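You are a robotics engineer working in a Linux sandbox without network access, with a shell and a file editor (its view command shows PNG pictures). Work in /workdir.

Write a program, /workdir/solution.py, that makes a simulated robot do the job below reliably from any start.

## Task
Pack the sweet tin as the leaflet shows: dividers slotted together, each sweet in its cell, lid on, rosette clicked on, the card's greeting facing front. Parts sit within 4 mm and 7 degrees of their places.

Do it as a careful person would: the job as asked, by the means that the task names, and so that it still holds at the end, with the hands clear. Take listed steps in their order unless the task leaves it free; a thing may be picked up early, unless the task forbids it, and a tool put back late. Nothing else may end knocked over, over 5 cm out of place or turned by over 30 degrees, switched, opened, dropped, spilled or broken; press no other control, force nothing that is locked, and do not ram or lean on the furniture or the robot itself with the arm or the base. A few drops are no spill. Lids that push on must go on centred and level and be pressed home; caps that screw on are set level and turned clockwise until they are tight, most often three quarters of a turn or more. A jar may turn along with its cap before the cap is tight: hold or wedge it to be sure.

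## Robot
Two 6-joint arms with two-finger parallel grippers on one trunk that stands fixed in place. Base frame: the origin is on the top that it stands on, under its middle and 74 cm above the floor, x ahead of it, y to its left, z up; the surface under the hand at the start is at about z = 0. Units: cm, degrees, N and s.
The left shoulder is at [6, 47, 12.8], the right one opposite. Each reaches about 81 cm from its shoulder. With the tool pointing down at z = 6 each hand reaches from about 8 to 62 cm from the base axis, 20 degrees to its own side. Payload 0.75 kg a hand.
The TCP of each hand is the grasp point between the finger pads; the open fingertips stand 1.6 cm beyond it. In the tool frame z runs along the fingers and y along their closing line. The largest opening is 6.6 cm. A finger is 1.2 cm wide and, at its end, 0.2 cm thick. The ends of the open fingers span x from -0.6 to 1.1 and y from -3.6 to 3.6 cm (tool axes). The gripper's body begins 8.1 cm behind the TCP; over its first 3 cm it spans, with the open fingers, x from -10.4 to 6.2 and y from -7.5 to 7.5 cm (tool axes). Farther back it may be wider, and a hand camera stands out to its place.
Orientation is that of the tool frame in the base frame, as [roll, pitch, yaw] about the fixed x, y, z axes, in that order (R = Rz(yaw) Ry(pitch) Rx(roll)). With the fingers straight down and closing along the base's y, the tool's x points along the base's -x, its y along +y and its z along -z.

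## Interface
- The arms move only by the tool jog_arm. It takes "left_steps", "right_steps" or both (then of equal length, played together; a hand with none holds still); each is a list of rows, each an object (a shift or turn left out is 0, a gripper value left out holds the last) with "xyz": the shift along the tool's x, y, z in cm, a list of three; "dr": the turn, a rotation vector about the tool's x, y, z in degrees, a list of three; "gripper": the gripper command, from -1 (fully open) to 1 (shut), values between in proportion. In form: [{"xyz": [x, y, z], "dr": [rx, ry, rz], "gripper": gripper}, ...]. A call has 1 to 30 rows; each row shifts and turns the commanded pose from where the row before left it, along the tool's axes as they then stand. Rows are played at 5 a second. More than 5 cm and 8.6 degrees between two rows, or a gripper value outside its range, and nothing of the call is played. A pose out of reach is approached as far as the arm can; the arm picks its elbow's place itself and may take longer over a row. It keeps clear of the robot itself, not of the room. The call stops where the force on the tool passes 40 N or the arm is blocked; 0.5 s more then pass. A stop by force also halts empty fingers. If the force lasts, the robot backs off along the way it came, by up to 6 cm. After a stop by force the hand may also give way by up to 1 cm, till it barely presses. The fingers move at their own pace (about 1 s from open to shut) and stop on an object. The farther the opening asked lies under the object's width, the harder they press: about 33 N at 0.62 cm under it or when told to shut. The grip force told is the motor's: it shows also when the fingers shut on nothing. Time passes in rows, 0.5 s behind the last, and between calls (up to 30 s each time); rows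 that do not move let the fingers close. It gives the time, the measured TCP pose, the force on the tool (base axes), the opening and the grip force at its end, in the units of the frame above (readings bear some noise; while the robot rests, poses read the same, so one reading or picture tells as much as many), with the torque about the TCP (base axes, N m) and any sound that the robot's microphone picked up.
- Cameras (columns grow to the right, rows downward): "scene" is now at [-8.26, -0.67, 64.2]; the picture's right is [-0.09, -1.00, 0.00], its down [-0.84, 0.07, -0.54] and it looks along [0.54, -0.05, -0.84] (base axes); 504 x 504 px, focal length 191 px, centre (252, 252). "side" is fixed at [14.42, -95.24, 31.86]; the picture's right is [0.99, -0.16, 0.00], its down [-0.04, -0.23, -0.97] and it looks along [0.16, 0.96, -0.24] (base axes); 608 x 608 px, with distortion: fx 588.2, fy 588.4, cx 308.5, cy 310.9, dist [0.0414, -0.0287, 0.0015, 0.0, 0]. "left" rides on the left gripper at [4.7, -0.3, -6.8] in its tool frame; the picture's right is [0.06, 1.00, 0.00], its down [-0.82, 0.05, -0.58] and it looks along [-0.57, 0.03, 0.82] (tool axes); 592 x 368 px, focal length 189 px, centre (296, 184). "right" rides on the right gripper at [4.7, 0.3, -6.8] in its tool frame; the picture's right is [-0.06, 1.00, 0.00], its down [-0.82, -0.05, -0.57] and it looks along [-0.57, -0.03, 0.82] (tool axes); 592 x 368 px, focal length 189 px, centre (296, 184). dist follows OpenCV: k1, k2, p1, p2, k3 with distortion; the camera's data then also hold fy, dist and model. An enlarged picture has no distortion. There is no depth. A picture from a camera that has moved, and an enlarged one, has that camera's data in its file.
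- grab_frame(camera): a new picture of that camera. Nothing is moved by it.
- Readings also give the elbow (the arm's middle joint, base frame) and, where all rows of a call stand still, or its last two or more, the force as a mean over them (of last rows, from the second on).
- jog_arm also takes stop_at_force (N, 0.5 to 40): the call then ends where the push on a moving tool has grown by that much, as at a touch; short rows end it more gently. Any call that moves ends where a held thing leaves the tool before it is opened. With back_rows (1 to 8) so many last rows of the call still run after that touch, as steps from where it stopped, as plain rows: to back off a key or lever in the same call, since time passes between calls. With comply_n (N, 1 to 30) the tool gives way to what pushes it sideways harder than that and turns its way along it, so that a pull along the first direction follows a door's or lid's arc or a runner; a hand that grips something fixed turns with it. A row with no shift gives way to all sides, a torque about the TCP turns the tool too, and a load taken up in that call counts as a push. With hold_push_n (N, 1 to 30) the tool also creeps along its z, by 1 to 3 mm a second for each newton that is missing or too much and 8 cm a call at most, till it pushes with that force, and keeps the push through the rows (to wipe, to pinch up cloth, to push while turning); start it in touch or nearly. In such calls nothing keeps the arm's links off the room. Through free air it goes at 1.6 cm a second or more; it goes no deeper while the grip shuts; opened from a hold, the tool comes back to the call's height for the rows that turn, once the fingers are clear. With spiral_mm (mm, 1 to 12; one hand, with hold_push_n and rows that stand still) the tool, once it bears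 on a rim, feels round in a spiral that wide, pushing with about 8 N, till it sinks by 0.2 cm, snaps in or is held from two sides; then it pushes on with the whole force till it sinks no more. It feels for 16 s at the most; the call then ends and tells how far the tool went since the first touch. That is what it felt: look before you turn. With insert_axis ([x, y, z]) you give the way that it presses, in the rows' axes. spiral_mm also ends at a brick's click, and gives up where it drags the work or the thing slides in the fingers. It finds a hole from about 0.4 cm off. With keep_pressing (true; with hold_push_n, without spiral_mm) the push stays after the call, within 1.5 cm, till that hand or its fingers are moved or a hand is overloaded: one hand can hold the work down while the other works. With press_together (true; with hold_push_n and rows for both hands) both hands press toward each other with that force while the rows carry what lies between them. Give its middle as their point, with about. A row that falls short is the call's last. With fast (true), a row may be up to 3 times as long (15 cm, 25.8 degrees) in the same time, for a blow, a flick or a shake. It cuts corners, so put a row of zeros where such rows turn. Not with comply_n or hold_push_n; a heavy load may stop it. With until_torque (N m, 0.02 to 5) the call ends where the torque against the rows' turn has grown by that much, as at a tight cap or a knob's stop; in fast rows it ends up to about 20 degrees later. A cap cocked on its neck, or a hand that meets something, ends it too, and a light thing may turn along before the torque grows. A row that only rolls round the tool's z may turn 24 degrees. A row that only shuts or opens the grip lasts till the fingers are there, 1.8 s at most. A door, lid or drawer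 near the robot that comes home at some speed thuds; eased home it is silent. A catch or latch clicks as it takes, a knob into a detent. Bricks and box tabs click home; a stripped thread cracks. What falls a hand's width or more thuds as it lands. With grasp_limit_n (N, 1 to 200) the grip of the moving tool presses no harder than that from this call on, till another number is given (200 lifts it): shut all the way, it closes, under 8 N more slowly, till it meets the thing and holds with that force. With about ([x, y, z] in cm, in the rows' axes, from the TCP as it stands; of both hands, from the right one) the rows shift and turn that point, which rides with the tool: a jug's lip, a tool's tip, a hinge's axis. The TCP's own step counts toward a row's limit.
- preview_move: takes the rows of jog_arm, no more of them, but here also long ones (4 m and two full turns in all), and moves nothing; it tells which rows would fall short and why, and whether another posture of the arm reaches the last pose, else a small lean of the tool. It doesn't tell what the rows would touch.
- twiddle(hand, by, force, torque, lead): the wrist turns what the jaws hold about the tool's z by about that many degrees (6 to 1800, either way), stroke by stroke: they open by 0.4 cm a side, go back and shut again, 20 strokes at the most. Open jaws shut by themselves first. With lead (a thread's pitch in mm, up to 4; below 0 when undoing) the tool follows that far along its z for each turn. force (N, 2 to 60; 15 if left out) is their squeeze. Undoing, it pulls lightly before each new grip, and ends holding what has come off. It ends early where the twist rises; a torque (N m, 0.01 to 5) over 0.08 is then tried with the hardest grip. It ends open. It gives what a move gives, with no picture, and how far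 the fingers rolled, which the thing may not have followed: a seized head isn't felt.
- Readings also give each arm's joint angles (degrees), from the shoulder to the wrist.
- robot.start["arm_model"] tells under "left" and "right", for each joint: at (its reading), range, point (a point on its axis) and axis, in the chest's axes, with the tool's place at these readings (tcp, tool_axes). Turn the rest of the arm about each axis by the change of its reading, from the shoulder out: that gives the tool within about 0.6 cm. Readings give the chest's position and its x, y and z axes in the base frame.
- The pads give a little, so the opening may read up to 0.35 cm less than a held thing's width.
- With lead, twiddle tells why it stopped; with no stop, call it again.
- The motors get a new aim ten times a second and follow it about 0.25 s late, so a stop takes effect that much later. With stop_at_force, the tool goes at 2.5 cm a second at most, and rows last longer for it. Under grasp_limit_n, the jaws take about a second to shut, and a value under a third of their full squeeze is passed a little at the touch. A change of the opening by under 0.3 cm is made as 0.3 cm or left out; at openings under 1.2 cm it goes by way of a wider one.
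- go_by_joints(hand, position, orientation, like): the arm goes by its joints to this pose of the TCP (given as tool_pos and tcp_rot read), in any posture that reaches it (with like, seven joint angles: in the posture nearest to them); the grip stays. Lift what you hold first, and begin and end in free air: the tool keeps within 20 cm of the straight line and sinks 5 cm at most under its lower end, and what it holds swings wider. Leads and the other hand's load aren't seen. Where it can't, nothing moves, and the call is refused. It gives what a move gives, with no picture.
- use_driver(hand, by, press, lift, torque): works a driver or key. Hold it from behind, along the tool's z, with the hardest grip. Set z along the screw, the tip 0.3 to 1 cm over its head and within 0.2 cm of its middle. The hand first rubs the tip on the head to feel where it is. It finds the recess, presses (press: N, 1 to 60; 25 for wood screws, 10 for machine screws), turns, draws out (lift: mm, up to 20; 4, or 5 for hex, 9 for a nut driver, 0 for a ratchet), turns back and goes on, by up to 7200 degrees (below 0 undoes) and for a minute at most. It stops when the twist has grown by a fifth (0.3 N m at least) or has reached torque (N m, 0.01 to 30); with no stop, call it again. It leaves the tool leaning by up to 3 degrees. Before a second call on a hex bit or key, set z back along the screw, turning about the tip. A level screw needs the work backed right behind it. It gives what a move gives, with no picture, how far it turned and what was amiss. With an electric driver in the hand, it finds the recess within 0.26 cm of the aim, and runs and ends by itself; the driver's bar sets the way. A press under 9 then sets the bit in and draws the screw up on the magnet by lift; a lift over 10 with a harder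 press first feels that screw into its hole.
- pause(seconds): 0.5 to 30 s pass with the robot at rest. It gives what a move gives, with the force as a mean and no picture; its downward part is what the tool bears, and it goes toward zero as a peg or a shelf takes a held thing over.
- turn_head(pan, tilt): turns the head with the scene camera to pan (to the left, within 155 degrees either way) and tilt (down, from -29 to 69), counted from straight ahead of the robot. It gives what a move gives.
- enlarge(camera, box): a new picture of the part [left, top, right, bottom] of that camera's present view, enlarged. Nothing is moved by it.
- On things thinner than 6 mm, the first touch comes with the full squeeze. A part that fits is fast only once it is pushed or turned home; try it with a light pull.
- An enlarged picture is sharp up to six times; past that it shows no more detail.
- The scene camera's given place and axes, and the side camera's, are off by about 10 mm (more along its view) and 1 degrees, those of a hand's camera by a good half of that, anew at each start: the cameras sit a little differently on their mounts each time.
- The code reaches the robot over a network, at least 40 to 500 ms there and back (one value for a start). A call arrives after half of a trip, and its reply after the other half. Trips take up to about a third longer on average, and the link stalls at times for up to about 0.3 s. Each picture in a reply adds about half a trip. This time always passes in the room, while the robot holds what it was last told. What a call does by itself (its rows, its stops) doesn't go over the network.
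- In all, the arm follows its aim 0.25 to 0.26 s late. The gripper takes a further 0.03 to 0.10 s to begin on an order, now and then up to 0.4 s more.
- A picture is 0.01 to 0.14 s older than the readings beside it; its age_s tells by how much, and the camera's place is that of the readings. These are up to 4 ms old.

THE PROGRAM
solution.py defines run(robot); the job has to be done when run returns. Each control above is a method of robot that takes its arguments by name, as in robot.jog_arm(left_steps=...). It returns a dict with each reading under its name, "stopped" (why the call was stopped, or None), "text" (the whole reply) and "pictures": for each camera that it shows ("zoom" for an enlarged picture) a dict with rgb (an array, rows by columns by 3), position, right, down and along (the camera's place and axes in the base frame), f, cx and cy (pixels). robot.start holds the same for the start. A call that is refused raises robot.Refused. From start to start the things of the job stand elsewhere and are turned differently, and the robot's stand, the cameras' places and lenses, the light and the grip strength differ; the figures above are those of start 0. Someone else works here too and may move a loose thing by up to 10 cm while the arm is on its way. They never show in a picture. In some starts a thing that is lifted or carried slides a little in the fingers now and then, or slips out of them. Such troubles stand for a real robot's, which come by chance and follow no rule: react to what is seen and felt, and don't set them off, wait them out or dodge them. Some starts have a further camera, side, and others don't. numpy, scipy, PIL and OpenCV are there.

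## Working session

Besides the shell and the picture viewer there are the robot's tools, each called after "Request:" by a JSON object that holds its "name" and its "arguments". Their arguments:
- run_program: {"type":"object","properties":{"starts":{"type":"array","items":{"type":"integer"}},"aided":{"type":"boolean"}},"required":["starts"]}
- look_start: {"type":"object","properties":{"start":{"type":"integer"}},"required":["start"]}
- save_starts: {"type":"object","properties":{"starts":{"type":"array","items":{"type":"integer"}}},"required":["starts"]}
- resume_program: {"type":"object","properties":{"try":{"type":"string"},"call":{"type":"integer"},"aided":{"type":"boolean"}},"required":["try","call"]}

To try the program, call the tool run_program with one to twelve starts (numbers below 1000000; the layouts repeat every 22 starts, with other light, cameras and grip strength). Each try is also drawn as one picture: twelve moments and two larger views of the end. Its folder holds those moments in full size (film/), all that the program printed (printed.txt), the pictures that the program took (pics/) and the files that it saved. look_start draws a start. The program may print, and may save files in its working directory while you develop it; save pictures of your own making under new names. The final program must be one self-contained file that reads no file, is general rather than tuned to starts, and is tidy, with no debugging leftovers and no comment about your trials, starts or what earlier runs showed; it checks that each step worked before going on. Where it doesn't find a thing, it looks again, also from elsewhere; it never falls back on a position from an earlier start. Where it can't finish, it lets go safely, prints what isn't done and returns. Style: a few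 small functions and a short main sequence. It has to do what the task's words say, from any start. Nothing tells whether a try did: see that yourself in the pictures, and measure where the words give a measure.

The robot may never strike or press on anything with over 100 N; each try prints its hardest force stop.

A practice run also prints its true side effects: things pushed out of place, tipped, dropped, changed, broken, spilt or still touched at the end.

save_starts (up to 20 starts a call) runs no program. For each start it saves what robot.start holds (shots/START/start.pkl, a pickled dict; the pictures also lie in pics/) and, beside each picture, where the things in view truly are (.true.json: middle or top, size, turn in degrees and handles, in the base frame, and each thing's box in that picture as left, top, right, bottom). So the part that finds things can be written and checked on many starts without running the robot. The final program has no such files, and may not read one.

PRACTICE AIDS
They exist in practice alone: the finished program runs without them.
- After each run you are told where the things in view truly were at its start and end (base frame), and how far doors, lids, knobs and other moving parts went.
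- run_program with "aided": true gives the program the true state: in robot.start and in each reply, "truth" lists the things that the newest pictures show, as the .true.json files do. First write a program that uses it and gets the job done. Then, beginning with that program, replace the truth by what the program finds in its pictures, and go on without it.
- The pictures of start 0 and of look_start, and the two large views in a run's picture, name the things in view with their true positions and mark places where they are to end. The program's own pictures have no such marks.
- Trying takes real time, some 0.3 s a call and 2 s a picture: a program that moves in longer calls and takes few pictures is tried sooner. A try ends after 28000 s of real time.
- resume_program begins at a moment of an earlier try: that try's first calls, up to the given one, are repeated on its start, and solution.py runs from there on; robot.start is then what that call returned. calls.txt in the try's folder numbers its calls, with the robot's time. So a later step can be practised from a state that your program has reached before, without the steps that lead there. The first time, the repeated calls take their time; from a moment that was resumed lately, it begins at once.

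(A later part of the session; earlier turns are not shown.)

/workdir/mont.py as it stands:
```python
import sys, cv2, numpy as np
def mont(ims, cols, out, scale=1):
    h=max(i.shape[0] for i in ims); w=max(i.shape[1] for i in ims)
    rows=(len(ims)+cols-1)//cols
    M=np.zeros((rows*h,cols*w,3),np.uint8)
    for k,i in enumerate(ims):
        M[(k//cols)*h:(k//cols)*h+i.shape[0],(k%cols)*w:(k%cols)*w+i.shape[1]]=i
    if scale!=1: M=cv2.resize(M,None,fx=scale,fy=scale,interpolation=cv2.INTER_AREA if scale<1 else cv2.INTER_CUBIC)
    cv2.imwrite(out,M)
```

```bash
cd /workdir; cat src/d_things.py src/e_cameras.py
```

```text
# ---------------------------------------------------------------- the things of the job

TRAY, PADS = 0.4, np.array([0.41, 0, 1.1])


def blend(rgb, *mixes, margin=2):
    """A score that is above zero for a colour where all these mixes of red, green and blue are."""
    return ((rgb @ np.transpose(mixes).astype(np.float32)).min(-1) - margin) / (rgb.sum(-1) + 30)


def pinch(x, z, yaw=0., tilt=0., roll=0.):
    """The tool's pose when the ends of its pads pinch at that place on a thing."""
    return pose(x, 0, z, rz=yaw) @ pose(rx=roll) @ hand(0, 0, 0, 0, tilt) @ pose(*-PADS)


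class Thing:
    """Colour and shape of a thing, in a frame at the middle of its underside with x along it."""
    rest_height, oblong, squeeze, details, blends_in, roughness = 0., True, 200, (), True, 0.05
    label, label_side, lookout, push, spiral, leeway, plainness = None, (0, -1, 0), None, 0, 0, 0.33, 1.
    fittings, hitches, drop = (), (), 0.

    def shows(self, points, eye):
        """Which points of the silhouette can be told by colour."""
        return np.ones(len(points), bool)

    def stands(self, views, T):
        """Whether the thing, with its silhouette at T, is upright."""
        return True

    def ends(self, inner, outer):
        """How plainly the thing ends between these colours, taken in steps outward across its edge."""
        inner, outer = self.colour(inner), self.colour(outer)
        return np.where((inner > 0) & (outer < 0), inner - outer, 0)

    def footprint(self, points):
        """Where, seen from above, the thing's colour is to be and where not."""
        return abs(self.beyond(points) + 0.15) < 0.3, abs(abs(self.beyond(points)) - 1.6) < 0.4

    def beyond(self, points):
        """How far points lie outside the thing's outline, seen from above."""
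        return (abs(points[..., :2]) - np.divide(self.extent, 2)).max(-1)

    def distance(self, points):
        return np.maximum(self.beyond(points), points[..., 2] - self.height)


class Fingers(Thing):
    def __init__(self, opening):
        self.opening = opening

    @staticmethod
    def colour(rgb):
        return np.minimum(62 - rgb.max(-1), 3 * (15 - np.ptp(rgb, axis=-1))) / (rgb.max(-1) + 40)

    def parts(self, eye):
        blade = np.array([[1.517, 1.639, -1.6], [0.901, 0.18, 1.6], [0.901, 0, 1.61], [-0.082, 0, 1.59],
                          [-1.545, 0.4, -2.4]]) + [0, self.opening / 2, 0]
        return [blade, blade * [1, -1, 1]]

    def shows(self, points, eye):
        return points[:, 2] > -1.5

    def sweep(self, width):
        """Points along the edges of both fingers, from their ends up, as they close to that width."""
        return np.vstack([box([-0.08 - 0.33 * up, 0.9 + 0.19 * up],
                              np.outer([-0.5, 0.5], np.linspace(width, self.opening + 0.36 + 0.92 * up, 5)).ravel(), [1.6 - up])
                          for up in np.arange(0, 4, 0.15)])


class Tin(Thing):
    name, extent, height, floor, wall, map_height = 'tin', (22.6, 17.1), 4.57, 0.6, 0.29, 4.4
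    width, opening = wall, 2.
    label = box(np.arange(-4, 4, 0.1), [-extent[1] / 2], np.arange(1.2, 3.8, 0.1))

    def __init__(self, *fittings):
        self.fittings = fittings

    @staticmethod
    def colour(rgb):
        return blend(rgb, (1, -1.1, 0), (1, 0, -1.4))

    @staticmethod
    def ink(rgb):
        return blend(rgb, (0, 0.75, -1), (1, -1, 0))

    def parts(self, eye):
        (x, y), walls = np.divide(self.extent, 2), []
        for s in (-1, 1):
            walls += [box([s * x, s * (x - self.wall)], [-y, y], [self.floor * (s * eye[0] < x), self.height]),
                      box([-x, x], [s * y, s * (y - self.wall)], [self.floor * (s * eye[1] < y), self.height])]
        return walls

    def shows(self, points, eye):
        across = (abs(points[:, :2]) - np.divide(self.extent, 2)).argmax(1)
        steep = abs(eye - points)[range(len(points)), across] > 0.33 * norm(eye - points, axis=1)
        return (points[:, 2] > self.height - 0.3) | (points[:, 2] > 0.1) & steep

    def distance(self, points):
        return np.maximum(super().distance(points), -self.wall - self.beyond(points))


class GlazedTin(Tin):
    """The tin as it shows through the lid's window."""
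    name = 'tin under the lid'

    @staticmethod
    def colour(rgb):
        return blend(rgb, (1, -0.97, 0), (0, -0.78, 1))

    def shows(self, points, eye):
        return (points[:, 2] > self.height - 0.3) & (self.beyond(points) > -0.1)


class Divider(Thing):
    height, rest_height, map_height = 2.4, TRAY, 2.
    width, opening, release = 0.2, 1.8, 1.1
    turns, play, heights = (0, 180), (0.3, 0.03, 0.02, 0.1, 0.3, 0.2), (4.4, 3.)
    hitches = [(0, 0, 1.2), (0, 0, 2.3), (0, 0, 1.1, 0, 6), (0, 0, 1.1, 0, -6), (0, 0, 2, 0, 11), (0, 0, 2, 0, -11)]
    lookout, rest, tolerance = hand(0, -1.6, 7.5, 90, -15), (0.1, 0.02, 0.5, 0, 1.5, 0.1), 0.12

    def __init__(self, name, length):
        self.name, self.extent = name, (length, 0.2)
        self.details = [box([s * length / 2 - 2, s * length / 2 + 2], [-1, 1], [0, 3.5]) for s in (-1, 1)]
        self.grasps = [pinch(4.2 - length / 2, 1.9, 0, tilt) for tilt in (0, 10, 20, -10)]

    @staticmethod
    def colour(rgb):
        return blend(rgb, (0, 0.76, -1), (1, -0.92, 0), (-1, 1.85, -1))

    def parts(self, eye):
        x = self.extent[0] / 2
        return [np.vstack([box([-x, x], [-0.1, 0.1], [0.2, 2.2]), box([0.2 - x, x - 0.2], [-0.1, 0.1], [0, 2.4])])]

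    def footprint(self, points):
        beyond, beside = abs(points[..., 0]) - self.extent[0] / 2, abs(points[..., 1])
        return ((beyond < 0) & (beside < 0.25),
                (beyond < 0) & (abs(beside - 1.75) < 0.15) | (abs(beyond - 1.4) < 0.6) & (beside < 1.5))


class Grid(Thing):
    """The dividers that stand in the tin, known by their top edges."""
    colour = staticmethod(Divider.colour)

    def __init__(self, dividers):
        self.bodies = bodies(dividers)

    def parts(self, eye):
        return self.bodies

    def shows(self, points, eye):
        return points[:, 2] > Tin.floor + Divider.height - 0.05


class Lid(Thing):
    name, rest_height, map_height = 'lid', TRAY, 1.7
    turns, label, label_side = (0,), box(np.arange(-1.5, 1.6, 0.1), [6., 6.2, 6.4], [1.7, 2.]), (0, 0, 1)
    extent, rim, bar, plate, knob, height, slot = (23.45, 17.95), 1.33, 0.33, 1.2, 3., 3.8, 6.2
    width, opening, release, push, seat, leeway = 2.2, 4., 1.5, 26, 3.6, 1.
    play, heights, tolerance = (0.1, 0.1, 0.1, 1, 1, 1), (3., 1.5), 0.1
    grasps, rest = [pinch(0, 2, yaw) for yaw in range(0, 360, 45)], (0.2, 0.2, 0.4, 1.5, 1.5, 0.5)

    @staticmethod
    def colour(rgb):
        glint = (rgb[..., :2].min(-1) - 220) / 300
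        return np.maximum(blend(rgb, (0.36, 0.34, -1), (-1, 1.7, 0)), glint)

    @staticmethod
    def ink(rgb):
        return blend(rgb, (0.3, 0.3, -1))

    def shows(self, points, eye):
        return abs(self.beyond(points) + 0.7) > 0.6

    def parts(self, eye):
        (x, y), bars = np.divide(self.extent, 2), []
        for s in (-1, 1):
            bars += [box([s * x, s * (x - self.bar)], [-y, y], [self.rim * (s * eye[0] < x), self.rim]),
                     box([-x, x], [s * y, s * (y - self.bar)], [self.rim * (s * eye[1] < y), self.rim])]
        return bars + [rings((1.1, self.plate), (1.1, self.knob - 0.1), (1., self.knob)),
                       rings((0.3, self.knob), (0.3, self.height - 0.1), (0.2, self.height)),
                       box([-1.8, 1.8], [self.slot - 0.45, self.slot + 0.45], [self.plate, 2.4])]


class ClosedTin(Lid):
    """The tin with its lid on, known by that lid."""
    name, rest_height, map_height = 'closed tin', 0., Lid.seat + Lid.rim

    def parts(self, eye):
        return [part + [0, 0, self.seat] for part in super().parts(eye)]


class Round(Thing):
    """A thing turned about its upright axis, given by pairs of radius and height."""
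    oblong, turns, rest_height = False, range(0, 360, 15), TRAY

    def __init__(self, name, profile, mixes):
        self.name, self.profile, self.mixes = name, np.array(profile), mixes
        self.extent, self.height = (2 * self.profile[:, 0].max(),) * 2, self.profile[-1, 1]
        self.map_height = 0.8 * self.height + TRAY

    def colour(self, rgb):
        return blend(rgb, *self.mixes)

    def parts(self, eye):
        return [rings(*self.profile)]

    def beyond(self, points):
        return norm(points[..., :2], axis=-1) - self.extent[0] / 2

    def footprint(self, points):
        return self.beyond(points) < -0.2, abs(self.beyond(points) - 1.1) < 0.4


class Sweet(Round):
    play, heights, tolerance, drop = (0.2, 0.03, 0.2, 0, 0, 0), (4.4, 1.), 0.15, 0.1
    width, opening, release, squeeze, blends_in = 3.5, 5., 0.6, 3, False
    grasps = [pinch(0, z, 0, tilt) for z in (2.6, 3.05) for tilt in (0, 10, 20, -10)]
    rest, middle, cup = (0.4, 0.4, 0.03, 0, 0, 0), 1.75, [(0, 0.1), (1.52, 0.1), (1.88, 1.4)]
    details = [box([-2.4, 2.4], [-2.4, 2.4], [1.5, 3])]

    def __init__(self, name, profile, mixes, garnish):
        super().__init__(name, profile, mixes)
        self.garnish = garnish

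    def agreement(self, rgb):
        """How well colours go with the sweet itself, its garnish and its cup; walls may stand before it."""
        paper = blend(rgb, *PAPER, margin=0) > 0
        own = (self.colour(rgb) > 0) & ~(paper & (rgb[..., 2] < 0.85 * rgb[..., 1]))
        other = np.where((TIN.colour(rgb) > 0) | (LONG.colour(rgb) > 0), -0.25, -1)
        return (np.where(own, 1, other), np.where(blend(rgb, *self.garnish) > 0, 8, -4 * own),
                np.where(paper, 0.15 + 0.7 * own, other))

    def skin(self):
        """Points all over the sweet, from its middle; their normals times their areas; and their
        kinds: 0 for the sweet itself, 1 for the garnish on top and 2 for the paper cup."""
        line = np.vstack([self.cup, self.profile[self.profile[:, 1] > 1.4], [(0, self.height)]])
        run = np.r_[0, np.cumsum(norm(np.diff(line, axis=0), axis=1))]
        line = np.stack([np.interp(np.linspace(0, run[-1], 22), run, column) for column in line.T], 1)
        middles, steps = (line[1:] + line[:-1]) / 2, np.diff(line, axis=0)
        points = rings(*middles, count=16)
        normals = rings(*steps[:, ::-1] * [1, -1] * middles[:, :1] * 2 * np.pi / 16, count=16)
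        kinds = np.where(middles[:, 1] < 1.45, 2, middles[:, 0] < 0.35).repeat(16)
        return points - [0, 0, self.middle], normals, kinds

    def stands(self, views, T):
        """An upright sweet shows its garnish on top, with its own colour round it."""
        top = apply(T, rings((0.15, self.height), (0.8, self.height - 0.15))).reshape(2, -1, 3)
        for garnish, around in (view.colours(view.pixels(top)) for view in views):
            own = np.median(around, 0)
            if np.mean(self.colour(around) > 0) > 0.7 and np.median(norm(garnish - own, axis=1)) > 0.2 * norm(own):
                return True
        return False

    def shows(self, points, eye):
        return points[:, 2] > 1.65

    def ends(self, inner, outer):
        step = norm(inner - outer, axis=-1) / (norm(inner, axis=-1) + 30)
        sharp = (self.colour(inner) > 0) & (step > np.where(self.colour(outer) < 0, 0.1, 0.3))
        return step * sharp * (np.arange(sharp.shape[1]) < sharp.argmax(1)[:, None] + 7)


class Rosette(Round):
    play, heights, tolerance, drop = (0.1, 0.03, 0.1, 0, 0, 0), (2.5, 1.2), 0.1, 0.7
    width, opening, release, push, spiral, blends_in = 3.2, 4.8, 1.2, 26, 4, False
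    grasps = [pinch(0, 0.9, 0, tilt) for tilt in (0, 10, 20)]
    rest, roughness = (0.2, 0.2, 0.3, 0, 0, 0), 0.18
    details = [box([-2.4, 2.4], [-2.4, 2.4], [0, 2])]


class Card(Thing):
    name, extent, height, rest_height, map_height = 'card', (7., 0.2), 4.5, TRAY, 2.6
    width, opening, release, turns, plainness = 0.2, 1.4, 1.6, (0,), 0.8
    play, heights, tolerance, drop = (0.2, 0.03, 0.05, 0.2, 0.3, 0.4), (3., 1.6), 0.1, 0.15
    grasps = [pose(rz=turn) @ pinch(x, 3.6, 0, tilt, roll) for turn in (0, 180)
              for x, tilt in ((-1, 0), (2.5, 25)) for roll in (0, 5, -5, 10, -10)]
    lookout, rest, hitches = hand(0, -0.5, 7.5, 90, -15), (0.4, 0.05, 0.2, 0.3, 1, 0.5), [(0, 0, 1.2)]
    details = [box([-4.7, 4.7], [-1, 1], [0, 5])]
    label = box(np.arange(-3, 3, 0.1), [-0.1], np.arange(0.3, 3.8, 0.1))

    @staticmethod
    def colour(rgb):
        glint = (rgb.min(-1) - 220) / 300
        return np.maximum(blend(rgb, (1, -0.905, 0), (0.1, -0.78, 1), (0.05, 0.86, -1), margin=0), glint)

    @staticmethod
    def ink(rgb):
        return blend(rgb, (1, -1.3, 0))

    def parts(self, eye):
        return [box(*np.outer(self.extent, [-0.5, 0.5]), [0, self.height])]

    def footprint(self, points):
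        beyond, beside = abs(points[..., 0]) - self.extent[0] / 2, abs(points[..., 1])
        return (beyond < 0) & (beside < 0.5), abs(np.maximum(beyond, beside) - 2.2) < 0.4


BALL = [(1.75 * np.cos(a), 1.85 + 1.6 * np.sin(a)) for a in np.radians(np.arange(-20, 90, 15))]
DRUM = [(1.68, 1.2), (1.68, 2.9), (1.57, 3.12), (1.32, 3.22)]
PAPER = [(1, -0.94, 0), (-1, 1.2, 0), (0, 0.96, -1), (0, -0.7, 1)]
SWEETS = {'R': Sweet('carrot barfi', DRUM, [(-0.09, 1, -0.91), (0.36, -1, 0.64), (1, -1.3, 0)], PAPER),
          'Y': Sweet('besan laddoo', BALL, [(1, -0.77, -1), (-1, 1.7, 0), (0, 0.62, -1)], [(1, -1.15, 0), (0, -0.5, 1), (0, 0.9, -1)]),
          'G': Sweet('pista peda', DRUM, [(-1, 0.98, 0), (0, 0.68, -1)], [(0, -0.9, 1), (1, -0.88, 0), (-1, 1.1, 0)]),
          'W': Sweet('coconut laddoo', BALL, [(1, -0.91, 0), (0, 1.1, -1), (-0.75, 0, 1)], [(1, -1.5, 0), (0, -1, 1)])}
ROSETTE = Rosette('rosette', [(1.62, 0), (1.62, 1.05), (1.52, 1.35), (0.4, 1.85)], [(1, -1.15, 0), (0, 0.7, -1)])
TIN, GLAZED_TIN, CLOSED_TIN, LID, CARD = Tin(), GlazedTin(), ClosedTin(), Lid(), Card()
LONG, SHORT = Divider('long divider', 21.8), Divider('short divider', 16.3)
FREE, ON_TABLE = (2, 2, 2, 5, 5, 5), (2, 2, 0, 0, 0, 5)


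# ---------------------------------------------------------------- cameras and their calibration

class Camera:
    """The head's camera or, with arm, that hand's."""

    def __init__(self, robot, arm=None):
        self.robot, self.arm, self.name = robot, arm, arm.side if arm else 'scene'
        self.levelling, self.gains, self.wide = np.eye(4), np.ones(3), None

    def view(self, picture):
        place, arm = read_place(picture), self.arm
        if arm is None:
            return View(picture, self.levelling @ place, self.gains)
        q = arm.inverse(pose(*-arm.camera_bias) @ place @ inv(MOUNTS[arm.side]), arm.q)
        arm.q = arm.q if q is None else q
        view = View(picture, arm.tool @ arm.mount, self.gains)
        view.robot_row = view.pixels(apply(arm.tool, box([1.2], [-3.5, 3.5], [1.7])))[:, 1].min()
        return view

    def look(self):
        self.wide = self.view(self.robot.grab_frame(camera=self.name)['pictures'][self.name])
        return self.wide

    def balance(self, view, tin):
        """Sets the colour gains by the cream floor of the empty tin."""
        floor = apply(tin, box(np.arange(-8, 8, 0.5), np.arange(-5, 5, 0.5), [TIN.floor]))
        rgb = view.colours(view.pixels(floor[None]))[0] / self.gains
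        rgb = rgb[(rgb.min(1) > 90) & (rgb.max(1) < 248)]
        if len(rgb) > 30:
            self.gains = np.array([1.01, 1, 0.895]) / np.median(rgb / rgb[:, 1:2], 0)

    def zoom(self, points):
        """An enlarged picture that takes in these points, as they lay in the last wide one."""
        pixels, size = self.wide.pixels(points), self.wide.size
        low, high = np.clip(pixels.min(0), 0, size), np.clip(pixels.max(0), 0, size)
        span = np.round(size * np.clip(((high - low) / size).max(), 1 / 6, 0.9))
        corner = np.clip(np.round((low + high - span) / 2), 0, size - span)
        reply = self.robot.enlarge(camera=self.name, box=np.r_[corner, corner + span].astype(int).tolist())
        return self.view(reply['pictures']['zoom'])

    def study(self, thing, T):
        """A wide picture, and enlarged ones of the thing's fine parts."""
        return [self.look()] + [self.zoom(apply(T, detail)) for detail in thing.details]

    def zoom_on(self, thing, T, margin=2.):
        corners = np.vstack(thing.parts(np.zeros(3)))
        return self.zoom(apply(T, box(*np.c_[corners.min(0) - margin, corners.max(0) + margin])))


def best_fit(views, thing, guess, spread, slack=1., covers=(), pivot=(0, 0, 0), enough=0.85, also=()):
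    """A fit from the guess or, if that is not good enough, the best from poses round it as well."""
    shifts, fits = 0.5 * slack * np.eye(3)[np.array(spread[:3]) > 0.12], []
    for shift in [np.zeros(3), *shifts, *-shifts, *also]:
        fits.append(Fit(views, thing, guess @ pose(*shift), spread, slack, covers, pivot))
        if fits[-1].quality > enough and fits[-1].seen > 40:
            break
    return max(fits, key=lambda fit: fit.quality * min(fit.seen, 40) + (fit is fits[0]))


def on_table(T):
    return pose(T[0, 3], T[1, 3], rz=heading(T))


def fit_mount(arm, view):
    """How the camera sits on the hand, going by the outline of the fingers; None if that is not clear."""
    fit = best_fit([view], Fingers(arm.opening), view.place @ inv(MOUNTS[arm.side]), (0.5, 0.5, 0.5, 0.12, 0.12, 0.12), 1.1)
    return twist(inv(fit.pose) @ view.place @ inv(MOUNTS[arm.side])) if fit.quality > 0.85 else None


def fit_joint_offsets(arm, mount, tin, sightings):
    """Sets the arm's base and joint offsets so that it sees the tin where it is, from every posture."""

    def misses(x):
        arm.base = pose(*arm.shoulder) @ pose(x[0], x[1], x[2], rz=x[3]) @ pose(*-arm.shoulder)
        arm.offsets, arm.mount = np.r_[0, x[4:9]], pose(*x[9:]) @ pose(*mount) @ MOUNTS[arm.side]
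        return np.concatenate([twist(inv(tin) @ arm.true_pose(q) @ arm.mount @ seen) / np.hypot(doubt, floor)
                               for q, seen, doubt in sightings])

    floor = np.array([0.05, 0.05, 0.05, 0.15, 0.15, 0.15])
    spread = np.array([1.5, 1.5, 0.15, 2, 1.5, 1.5, 3, 2, 2, 0.04, 0.04, 0.04, 0.15, 0.15, 0.15])
    x = least_squares(misses, np.zeros(15), spread, 1e3)[0]
    return misses(least_squares(misses, x, spread, 4.)[0])
```

```bash
cd /workdir; cat src/c_vision.py; cat dev/dbg.py | head -150
```

```text
# ---------------------------------------------------------------- seeing

class View:
    """A picture, the place of its camera, and the first row in which the robot may hide things."""

    def __init__(self, picture, place, gains=1.):
        self.rgb, self.f, self.place = (picture['rgb'] * gains).astype(np.float32, order='C'), picture['f'], place
        self.centre = np.array([picture['cx'], picture['cy']]) - 0.5
        self.size, self.robot_row = np.array(self.rgb.shape[1::-1]), 0

    def project(self, points):
        """Pixels of points given in the camera's frame."""
        return self.centre + self.f * points[..., :2] / np.maximum(points[..., 2:], 0.3)

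    def pixels(self, points):
        return self.project(apply(inv(self.place), points))

    def colours(self, pixels):
        pixels = pixels.astype(np.float32)
        return cv2.remap(self.rgb, pixels[..., 0], pixels[..., 1], cv2.INTER_LINEAR)


def read_place(picture):
    return frame(picture['position'], np.transpose([picture['right'], picture['down'], picture['along']]))


def box(xs, ys, zs):
    return np.array([[x, y, z] for x in xs for y in ys for z in zs], float)


def rings(*radii_and_heights, count=28):
    turn = np.linspace(0, 2 * np.pi, count, endpoint=False)
    return np.vstack([np.c_[r * np.cos(turn), r * np.sin(turn), 0 * turn + z] for r, z in radii_and_heights])


def bodies(things):
    """The convex bodies, in the room, of things at their poses."""
    return [apply(T, part) for thing, T in things for part in thing.parts(np.zeros(3))]


def in_front(points, near=0.8):
    """The corners of a convex body, cut off just before the lens."""
    ahead = points[:, 2] > near
    a, b = points[ahead][:, None], points[~ahead][None]
    cuts = a + (b - a) * (near - a[..., 2:]) / (b[..., 2:] - a[..., 2:])
    return np.vstack([points[ahead], cuts.reshape(-1, 3)])


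def outline(view, parts, T, covers=()):
    """Points (in the thing's frame) along the silhouette of convex parts at T, their outward normals,
    and the number of the straight edge of each. What lies over covers (convex bodies) is left out."""
    to_camera = inv(view.place) @ T
    bodies = [apply(to_camera, p) for p in parts] + [apply(inv(view.place), c) for c in covers]
    hulls, points, normals, edges = [], [np.zeros((0, 3))], [np.zeros((0, 2))], [np.zeros(0, int)]
    for k, corners in enumerate(map(in_front, bodies)):
        if len(corners) < 3:
            continue
        corners = corners[cv2.convexHull(view.project(corners).astype(np.float32), returnPoints=False)[:, 0]]
        start = view.project(corners)
        side = np.roll(start, -1, 0) - start
        length = norm(side, axis=1) + 1e-9
        normal = side[:, ::-1] * [1, -1] / length[:, None]
        hulls.append((k, normal, (start * normal).sum(1)))
        if k < len(parts):
            run = np.r_[0, np.cumsum(length)]
            at = np.arange(1.5, run[-1], 3)
            e = np.searchsorted(run, at) - 1
            a, b, t = corners[e], np.roll(corners, -1, 0)[e], ((at - run[e]) / length[e])[:, None]
            wa, wb = (1 - t) / a[:, 2:], t / b[:, 2:]
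            points.append((a * wa + b * wb) / (wa + wb))
            normals.append(normal[e])
            edges.append(1000 * k + e)
    points, normals, edges = np.vstack(points), np.vstack(normals), np.concatenate(edges)
    pixels = view.project(points)
    free = ((pixels > 4) & (pixels < view.size - 5)).all(1)
    for k, normal, level in hulls:
        free[free] = (edges[free] // 1000 == k) | (((pixels + normals)[free] @ normal.T - level).max(1) > 1)
    return apply(inv(to_camera), points[free]), normals[free], edges[free]


def robot_black(rgb, level=58):
    return (rgb.max(-1) < level) & (np.ptp(rgb, axis=-1) < 11)


def find_edges(view, pixels, normals, thing, reach):
    """How far along each normal the thing ends (NaN if not within reach), and if the robot hides it."""
    steps = np.arange(-reach - 3.5, reach + 3.6, 0.5)
    rgb = view.colours(pixels[:, None] + normals[:, None] * steps[:, None])
    fall, rows = thing.ends(rgb[:, :-6], rgb[:, 6:]), np.arange(len(pixels))
    merit = np.minimum(fall, 0.6 * fall.max(1, keepdims=True)) * (1.5 - abs(steps[3:-3]) / (reach + 2))
    at = np.argmax(merit + 0.05 * fall, 1) + 3
    for _ in range(2):
        at = np.clip(at, 4, len(steps) - 5)
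        window = rgb[rows[:, None], at[:, None] + np.arange(-4, 5)]
        contrast = window[:, :1] - window[:, -1:]
        share = ((window - window[:, -1:]) * contrast).sum(2) / ((contrast ** 2).sum(2) + 1e-6)
        offset = steps[at] - 2.25 + 0.5 * np.clip(share, 0, 1).sum(1)
        at = np.round(2 * (offset - steps[0])).astype(int)
    found, hidden = fall.max(1) > 0, np.zeros(len(pixels), bool)
    if not isinstance(thing, Fingers):
        hidden = np.where(found, robot_black(window[:, -1]), robot_black(rgb[:, len(steps) // 2], 100))
        hidden &= pixels[:, 1] + found * offset * normals[:, 1] > view.robot_row
    return np.where(found & ~hidden, offset, np.nan), hidden


class Trace:
    """A thing's silhouette at T in one picture, and where edges are found up to slack cm from it.

    The points of a long straight edge err alike, so they share the weight of a few; weights have one
    column for the edges that tell the thing's x and one for its y."""

    def __init__(self, view, thing, T, covers, slack):
        eye = (inv(T) @ view.place)[:3, 3]
        points, normals, edges = outline(view, thing.parts(eye), T, covers)
        used = thing.shows(points, eye)
        points, normals, edges = points[used], normals[used], edges[used]
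        reach = np.clip(round(max(slack, thing.roughness) * view.f / norm(eye)), 2, 80)
        pixels, offset, hidden = view.pixels(apply(T, points)), np.zeros(0), np.zeros(0, bool)
        if used.any():
            offset, hidden = find_edges(view, pixels, normals, thing, reach)
        moves = [abs(((view.pixels(apply(T, points + step)) - pixels) * normals).sum(1)) for step in np.eye(3)[:2] / 10]
        weights = np.eye(2)[np.argmax(moves, 0)] / np.hypot(1, np.bincount(edges, ~hidden)[edges] / 10)[:, None]
        found = np.isfinite(offset)
        self.view, self.scale, self.seen, self.weight = view, reach / 2, (~hidden).sum(), weights[~hidden].sum(0)
        self.points, self.normals, self.weights = points[found], normals[found], weights[found]
        self.levels = ((pixels * normals).sum(1) + offset)[found]

    def misses(self, T):
        return ((self.view.pixels(apply(T, self.points)) * self.normals).sum(1) - self.levels) / self.scale


class Fit:
    """The pose near guess at which a thing's silhouette lies best on the pictures.

    spread is the doubt about the guess (cm and degrees, in the thing's frame), slack how far (cm)
    edges are looked for at first; quality is the share of the silhouette in sight that was found,
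    and shares are the same for the edges that tell its x and for those that tell its y."""

    def __init__(self, views, thing, guess, spread, slack=1., covers=(), pivot=(0, 0, 0)):
        x, spread, members = np.zeros(6), np.maximum(spread, 1e-3) * 3., (thing, *thing.fittings)
        self.pose, self.quality, self.shares, self.seen, self.doubt = guess, 0., np.zeros(2), 0, spread

        def moved(x):
            return guess @ pose(*pivot) @ pose(*x) @ inv(pose(*pivot))

        def misses(x):
            T = moved(x)
            return np.concatenate([trace.misses(T) for trace in traces])

        for share in (1, 1, 0.7, 0.4, 0.2, 0.1, 0, 0):
            traces = []
            for member in members:
                rest = [*covers, *bodies((other, self.pose) for other in members if other is not member)]
                traces += [Trace(view, member, self.pose, rest, share * slack) for view in views]
            weights, self.seen = np.concatenate([t.weights for t in traces]), sum(t.seen for t in traces)
            if len(weights) < 8:
                return
            x, information = least_squares(misses, x, spread, 1., weights.sum(1))
            self.pose = moved(x)
        self.traces = traces  #D
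        found, in_sight = weights[abs(misses(x)) < 1.3].sum(0), sum(t.weight for t in traces)
        self.quality, self.shares = found.sum() / in_sight.sum() / thing.plainness, found / (in_sight + 2)
        self.doubt = np.sqrt(np.diag(inv(information + np.diag(1 / spread ** 2))))


def label_share(views, thing, T):
    """How much of the thing's label shows its ink with the thing at T; NaN if no view faces it."""
    shares = []
    for view in views:
        eye = (inv(T) @ view.place)[:3, 3] - thing.label.mean(0)
        rgb = view.colours(view.pixels(apply(T, thing.label)[None]))[0]
        if eye @ thing.label_side > 0.2 * norm(eye) and robot_black(rgb).mean() < 0.3:
            shares.append(np.mean(thing.ink(rgb) > 0))
    return np.mean(shares) if shares else np.nan


def right_way_round(views, thing, T):
    """T or T turned half round, whichever has the label on the side where the pictures show it."""
    if thing.label is None:
        return T
    ways = [T, T @ pose(rz=180)]
    return ways[np.argmax(np.nan_to_num([label_share(views, thing, way) for way in ways], nan=0.04))]


def colour_map(views, colour, middle, half, height, cell):
    """Seen from above, at that height: 1 where that colour shows, -1 where another does, else 0."""
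    xs, ys = (np.arange(m - h, m + h, cell) for m, h in zip(middle, half))
    points = np.stack([*np.meshgrid(xs, ys), np.full((len(ys), len(xs)), height)], -1)
    marks = np.zeros(points.shape[:2], np.float32)
    for view in views:
        rgb = view.colours(view.pixels(points))
        shown = ~robot_black(rgb)
        marks[shown] = np.sign(colour(rgb))[shown]
    return points, marks


def search(views, thing, middle, half, avoid=(), cell=0.2, most=8, least=0.25):
    """Poses in a region, the likeliest first, at which the thing's colour fills its footprint."""
    margin = thing.extent[0] / 2 + 2
    points, marks = colour_map(views, thing.colour, middle, np.add(half, margin), thing.map_height, cell)
    for T, extent in avoid:
        marks[(abs(apply(inv(T), points)[..., :2]) < np.divide(extent, 2)).all(-1)] = -1
    span = np.arange(-int(margin / cell), int(margin / cell) + 1) * cell
    grid = np.stack([*np.meshgrid(span, span), np.zeros((len(span), len(span)))], -1)
    yaws = np.arange(0, 180, 3) if thing.extent[0] != thing.extent[1] else [0]
    scores = []
    for yaw in yaws:
        inside, around = thing.footprint(apply(pose(rz=-yaw), grid))
        kernel = (inside / inside.sum() - around / around.sum()) / 2
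        scores.append(cv2.filter2D(marks, -1, kernel.astype(np.float32), borderType=cv2.BORDER_CONSTANT))
    best, turn = np.max(scores, 0), np.argmax(scores, 0)
    best[(abs(points[..., :2] - middle) > half).any(-1)] = 0
    found = []
    while len(found) < most and best.max() > least:
        at = np.unravel_index(best.argmax(), best.shape)
        found.append(pose(*points[at][:2], thing.rest_height, rz=yaws[turn[at]]))
        best[(abs(apply(inv(found[-1]), points)[..., :2]) < np.maximum(np.divide(thing.extent, 2), 2)).all(-1)] = 0
    return found


def lie(views, sweet, near, others=()):
    """How a sweet lies whose middle is about at near: the pose of that middle, with z along the sweet's axis,
    and the area (cm2) by which its colours agree with the pictures. Such sweets at other poses are blotted out."""
    for view in views:
        for T in others:
            corners = view.pixels(apply(T, rings((1.9, 0.8), (1.9, sweet.height + 0.1))))
            cv2.fillConvexPoly(view.rgb, cv2.convexHull(corners.astype(np.int32)), (0, 0, 0))
    (points, normals, kinds), random = sweet.skin(), np.random.default_rng(0)
    middles, axes = near + random.normal(size=(2400, 3)) * [0.8, 0.8, 1.2], random.normal(size=(2400, 3))
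    for noise in np.geomspace(0.6, 0.04, 12):
        axes /= norm(axes, axis=1)[:, None]
        middles[:, 2] = np.clip(middles[:, 2], 1.4, 5.8)
        angles = np.c_[np.arctan2(axes[:, 1], axes[:, 0]), np.arccos(axes[:, 2])]
        turns, score = Rotation.from_euler('ZY', angles).as_matrix(), 0
        spots, facing = middles[:, None] + points @ turns.transpose(0, 2, 1), normals @ turns.transpose(0, 2, 1)
        for view in views:
            rays, rgb = view.place[:3, 3] - spots, view.colours(view.pixels(spots))
            areas = np.maximum((rays * facing).sum(-1), 0) / norm(rays, axis=-1) ** 3 * ~robot_black(rgb)
            areas *= norm(view.place[:3, 3] - near) ** 2
            score += (areas * np.choose(kinds, sweet.agreement(rgb))).sum(1) / len(views)
        best = np.argsort(-score)[:60]
        found, area = frame(middles[best[0]], turns[best[0]]), score[best[0]]
        middles, axes = (a[best].repeat(12, 0) + noise * random.normal(size=(720, 3)) for a in (middles, axes))
    halos = [view.colours(view.pixels(found[:3, 3] + rings((2.7, 0))[None] @ view.place[:3, :3].T)) for view in views]
    return found, area - 10 * max(0, np.mean(sweet.colour(np.array(halos)) > 0) - 0.3)
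from sol import *
import pickle, json, glob, sys
sys.path.insert(0,'/workdir')
from mont import mont
np.set_printoptions(precision=2,suppress=True,linewidth=180)
def bgr(view,scale=1): return cv2.resize(np.clip(view.rgb[...,::-1],0,255).astype(np.uint8),None,fx=scale,fy=scale,interpolation=cv2.INTER_CUBIC)
def dot(im,p,c,scale,r=1): cv2.circle(im,tuple(np.round((p+.5)*scale-.5).astype(int).tolist()),r,c,-1)
def draw(view,fit=None,scale=1,im=None):
    if im is None: im=bgr(view,scale)
    for t in getattr(fit,'traces',[]):
        if t.view is view:
            for p,e in zip(view.pixels(apply(fit.pose,t.points)),t.misses(fit.pose)): dot(im,p,(0,255,0) if abs(e)<.6 else (255,255,0) if e>0 else (255,0,255),scale,0 if scale<2 else 1)
    return im
def draw_model(view,thing,T,scale=1,im=None,c=(255,0,0)):
    if im is None: im=bgr(view,scale)
    P=np.vstack([outline(view,m.parts((inv(T)@view.place)[:3,3]),T)[0] for m in (thing,*thing.fittings)])
    for p in view.pixels(apply(T,P)): dot(im,p,c,scale,0 if scale<2 else 1)
    return im
def truth(n):
    T={}
    for f in glob.glob(f'/workdir/shots/{n%22}/pics/*.true.json'):
        for t in json.load(open(f))['things']: T[(t['name'],tuple(t['centre']))]=t
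    return list(T.values())
def load(run): return pickle.load(open(glob.glob(f'/workdir/runs/{run}*/log.pkl')[0],'rb'))
def scene_views(n):
    log=load(f'007_start{n}'); P=[list(r['pictures'].values())[0] for k,_,r,_ in log if k in('grab_frame','enlarge')]
    S=Camera(None); V=[S.view(p) for p in P]
    c=search(V[:1],TIN,(30,0),(22,25),cell=.3); S.balance(V[0],c[0]); V=[S.view(p) for p in P]
    f=Fit(V[1:],TIN,c[0],FREE,1.5); S.levelling=on_table(f.pose)@inv(f.pose)
    return [S.view(p) for p in P],on_table(f.pose),f
def sdf(view,parts,T,px):
    out=[]
    for p in parts:
        c=in_front(apply(inv(view.place)@T,p))
        if len(c)<3: continue
        a=view.project(c); a=a[cv2.convexHull(a.astype(np.float32),returnPoints=False)[:,0]]
        d=np.roll(a,-1,0)-a; n=d[:,::-1]*[1,-1]/(norm(d,axis=1)[:,None]+1e-9)
        out.append((px@n.T-(a*n).sum(1)).max(1))
    return np.min(out,0)
def shape_fit(groups,make,p0,spread,rounds=4,slack=.6,ps=.3):
    """groups: list of [views, pose]"""
    p0=np.array(p0,float); p=p0.copy(); n=len(p); T0=[g[1] for g in groups]; X=np.zeros((len(groups),6))
    for it in range(rounds):
        th=make(*p); data=[]; fits=[]
        for g,(V,T) in enumerate(groups):
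            T=T0[g]@pose(*X[g]); f=Fit(V,th,T,np.zeros(6),slack); fits.append(f)
            for v in V:
                P,N=outline(v,th.parts((inv(T)@v.place)[:3,3]),T); u=th.shows(P,(inv(T)@v.place)[:3,3]); P,N=P[u],N[u]
                if len(P)==0: continue
                px=v.pixels(apply(T,P)); off,_=find_edges(v,px,N,th,max(3,int(slack/2**it*v.f/norm((inv(T)@v.place)[:3,3])))); ok=np.isfinite(off)
                data.append((g,v,(px+N*off[:,None])[ok]))
        def fun(z):
            th=make(*(p0+z[:n])); return np.concatenate([sdf(v,th.parts((inv(T0[g])@v.place)[:3,3]),T0[g]@pose(*z[n+6*g:n+6*g+6]),px) for g,v,px in data])
        z,A=least_squares(fun,np.r_[p-p0,X.ravel()],np.r_[np.ones(n)*ps,np.tile(np.maximum(spread,1e-3),len(groups))],max(1.5,8/2**it),4)
        p=p0+z[:n]; X=z[n:].reshape(-1,6); r=fun(z)
    print('shape',np.round(p,3).tolist(),len(r),(abs(r)<1.5).mean().round(2),r[abs(r)<1.5].std().round(2))
    return make(*p),[T@pose(*x) for T,x in zip(T0,X)]
def mosaics():
    for d in sorted(glob.glob('/workdir/runs/014_*')+glob.glob('/workdir/runs/007_*'),key=lambda d:int(d.split('start')[1])):
        log=pickle.load(open(d+'/log.pkl','rb'))
        yield int(d.split('start')[1]),[list(r['pictures'].values())[0] for k,_,r,_ in log if k in('grab_frame','enlarge')],d
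import sol, os
TR={'n':0,'on':True}
def keep(v):
    if not hasattr(v,'file') or not os.path.exists(f'fits/{v.file}'):
        TR['v']=TR.get('v',0)+1; v.file=f"v{TR['v']}.png"; cv2.imwrite('fits/'+v.file,v.rgb.round().clip(0,255).astype(np.uint8),[cv2.IMWRITE_PNG_COMPRESSION,1])
    return v.file,v.f,v.centre,v.place,v.robot_row
def note(f,views,thing,guess,spread,slack=1.,covers=(),pivot=(0,0,0),enough=0,also=()):
    if not TR['on'] or isinstance(thing,Fingers): return
    TR['n']+=1; os.makedirs('fits',exist_ok=True)
    if len(views)<=3: print(f"  #{TR['n']} {thing.name} q{f.quality:.2f} w{min(f.shares):.2f} n{f.seen} d",twist(inv(guess)@f.pose))
    elif f.quality>.5: print(f"  #{TR['n']} scene {thing.name} q{f.quality:.2f} n{f.seen}",twist(f.pose)[[0,1,2,5]])
    pickle.dump(([keep(v) for v in views],thing.name if not thing.fittings else thing.fittings[0].bodies,guess,spread,slack,list(covers),pivot),open(f"fits/{TR['n']}.pkl",'wb'))
def trace():
    init,best=sol.Fit.__init__,sol.best_fit
    def new(self,*a,**k):
        init(self,*a,**k); note(self,*a,**k)
    def newbest(*a,**k):
        on=TR['on']; TR['on']=False
        try: f=best(*a,**k)
        finally: TR['on']=on
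        note(f,*a,**k); return f
    sol.Fit.__init__=new; sol.best_fit=newbest
def checkpoints(robot):
    persist=sol.persist
    def new(bench,*a):
        persist(bench,*a); views=bench.views; bench.views=[]; loose=bench.loose; bench.loose={}
        W=[(c,c.wide) for c in (bench.scene,*[x.camera for x in bench.arms])]
        for c,_ in W: c.wide=None
        save_state(robot,bench,'s%d'%len(bench.packed)); bench.views=views; bench.loose=loose
        for c,w in W: c.wide=w
        sys.stdout.flush()
    sol.persist=new
def go_on(robot,run,k):
    call=int([l for l in open(glob.glob(f'/workdir/runs/{run}*/printed.txt')[0]) if l.startswith(f'STATE s{k} ')][0].split()[3])
    b=load_state(robot,run,f's{k}',call)
    for a in b.arms: a.take(robot.jog_arm(left_steps=[{}]))
    return b
def things(): return {t.name:t for t in (TIN,GLAZED_TIN,CLOSED_TIN,LID,CARD,LONG,SHORT,ROSETTE,*SWEETS.values())}
def refit(run,k):
    V,name,guess,spread,slack,covers,P=pickle.load(open(glob.glob(f'/workdir/runs/{run}*/fits/{k}.pkl')[0],'rb'))
    d=glob.glob(f'/workdir/runs/{run}*/fits/')[0]
    W=V; V=[View({'rgb':cv2.imread(d+a) if isinstance(a,str) else a,'f':f,'cx':c[0]+.5,'cy':c[1]+.5},p) for a,f,c,p,*_ in V]
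    for v,w in zip(V,W): v.robot_row=w[4] if len(w)>4 else 0
    if isinstance(name,str): th=things()[name]
    else: th=Tin(Grid([])); th.fittings[0].bodies=name
    return V,th,guess,spread,slack,covers,P
def show(run,ks,cols=3,scale=1,out='/workdir/v/a.png'):
    ims=[]
    for k in ks:
        a=refit(run,k); f=best_fit(*a)
        for v in a[0]:
            im=draw_model(v,a[1],f.pose,scale); im=draw(v,f,scale,im); cv2.putText(im,f'{k} q{f.quality:.2f}',(5,15),0,.5,(0,255,255)); ims.append(im)
    mont(ims,cols,out)
def save_state(robot,bench,tag,**extra):
    objs=[bench,bench.scene,*bench.arms,*[a.camera for a in bench.arms]]
    for o in objs: o.robot=None
    pickle.dump((bench,extra,TR['n']),open(f'state_{tag}.pkl','wb'))
    for o in objs: o.robot=robot
    print('STATE',tag,'call',len(robot.log)-1+TR.get('base',0),'time',max(a.reply['time'] for a in bench.arms))
def load_state(robot,run,tag,call=0):
    TR['base']=call
    bench,extra,n=pickle.load(open(glob.glob(f'/workdir/runs/{run}*/state_{tag}.pkl')[0],'rb'))
    for o in [bench,bench.scene,*bench.arms,*[a.camera for a in bench.arms]]: o.robot=robot
    T=things(); bench.packed=[(T[t.name],p) for t,p in bench.packed]; bench.loose={T[t.name]:v for t,v in bench.loose.items()}
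    for a in bench.arms: a.load=getattr(a,"load",None); a.command=None; a.last_held=getattr(a,"last_held",(0,np.zeros(3)))
    bench.ready=getattr(bench,'ready',True); bench.tried=[]; bench.errand=getattr(bench,'errand',None)
    if bench.errand: bench.errand.thing=T[bench.errand.thing.name]
    return bench
def basin(run,k,amp,n=10,spread=None,slack=None):
    V,th,g,sp,sl,cv,pv=refit(run,k); rng=np.random.default_rng(0)
    sp=sp if spread is None else spread; sl=slack or sl
    f0=Fit(V,th,g,sp,sl,cv,pv); print(k,th.name,'q%.2f'%f0.quality,f0.seen,twist(inv(g)@f0.pose),f0.doubt)
    F=[Fit(V,th,f0.pose@pose(*rng.uniform(-1,1,6)*amp),sp,sl,cv,pv) for _ in range(n)]
    print('   ',' '.join(f'{f.quality*100:.0f}:{apart(th,f.pose,f0.pose):.2f}' for f in F))
import functools
@functools.lru_cache(None)
def pic_files(run):
    F=sorted([f for f in glob.glob(f'/workdir/runs/{run}*/pics/*.png') if '/000_' not in f],key=lambda f:int(f.split('/')[-1].split('_')[0]))
    K=[i for i,l in enumerate(load(run)) if l[0] in('grab_frame','enlarge')]
    return dict(zip(K,F))
def pic(run,call):
    f=pic_files(run)[call]
    p=json.load(open(f[:-4]+'.json')); p['rgb']=cv2.imread(f)[...,::-1]; return p
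def draw_lie(v,th,T,scale=1):
    im=bgr(v,scale); P,N,K=th.skin(); W=apply(T,P); vis=((v.place[:3,3]-W)*(N@T[:3,:3].T)).sum(1)>0
    for p,k in zip(v.pixels(W[vis]),K[vis]): dot(im,p,[(255,0,0),(0,255,255),(255,0,255)][k],scale,1)
    return im
def tip(T): return np.degrees(np.arccos(T[2,2])).round(0), np.degrees(np.arctan2(T[1,2],T[0,2])).round(0)
def show_lies(items,out='/workdir/v/a.png',mask=True,redo=False,scale=.5):
```

```bash
cd /workdir; cat ev.sh scan.py sub.py build.py; ls runs | tail -12; grep -v '^  #' runs/038_start61/printed.txt | tail -60 | cut -c1-220
```

```text
for d in runs/$1_start*; do echo == $d; grep -h 'INJECT\|^stray\|^stand up\|^took stray\|TROUBLE\|^STATE\|lie 3\|^Not done\|Error' $d/printed.txt | grep -v 'injected drop' | sed 's/ call.*//; s/STATE //; s/TROUBLE/!/; s/the left arm fell short: //; s/; the commanded.*//; s/(left hand): //; s/carrot barfi/R/; s/besan laddoo/Y/; s/pista peda/G/; s/coconut laddoo/W/; s/ lie 3.*//; s/INJECT drop/DROP/; s/^took stray \([0-9.]*\).*/took \1/; s/^\(stray.*\) \[.*\] \(.*\)$/\1 \2/; s/  */ /g' | cut -c1-100 | uniq | tr '\n' '|' | cut -c1-${2:-1500}; echo; done
import re,glob,numpy as np,sys
for f in sorted(glob.glob(f'runs/{sys.argv[1]}*/printed.txt')):
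    L=open(f).read().split('\n'); out=[]; last=None; st=''
    for i,l in enumerate(L):
        if l.startswith('STATE'): st=l.split()[1]
        if l.startswith('stage'):
            m=re.search(r'#(\d+) (.*) q([\d.]+).* d \[(.*)\]',L[i-1])
            if m and 'tin' not in m[2]:
                d=np.array(m[4].split(),float)
                if abs(d[:3]).max()>.14 and 'divider' not in m[2] or abs(d[2])>.15: out.append(f' {st}  slide? {m[1]} {m[2]} q{m[3]} {l[:7]} {d}')
        if l.startswith('TROUBLE') and l!=last: out.append(f' {st} {l[8:90]} | {L[i-1].strip()[:70]}')
        if l.startswith('TROUBLE'): last=l
        if l.startswith('inspect'):
            d=np.array(re.findall(r'\[([^\]]*)\]',l)[-1].split(),float)
            if np.hypot(*d[:2])>.24 or abs(d[2])>.25 or np.abs(d[3:]).max()>2: out.append(f' {st} {l}')
    print(f,sum(l.startswith('took') for l in L),st); print('\n'.join(out))
def sub(f,a,b):
    s=open(f).read(); assert s.count(a)==1,(f,a,s.count(a)); open(f,'w').write(s.replace(a,b))
G,A,V,D,C,B,J=['/workdir/src/%s.py'%n for n in 'a_geometry b_arm c_vision d_things e_cameras f_bench g_job'.split()]
import glob,sys
src=''.join(open(f).read() for f in sorted(glob.glob('/workdir/src/*.py')))
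open('/workdir/dev/sol.py','w').write(src)
036_start0
036_start1
036_start25
036_start40
037_start46
037_start47
037_start57
037_start62
038_start48
038_start53
038_start61
038_start69
```

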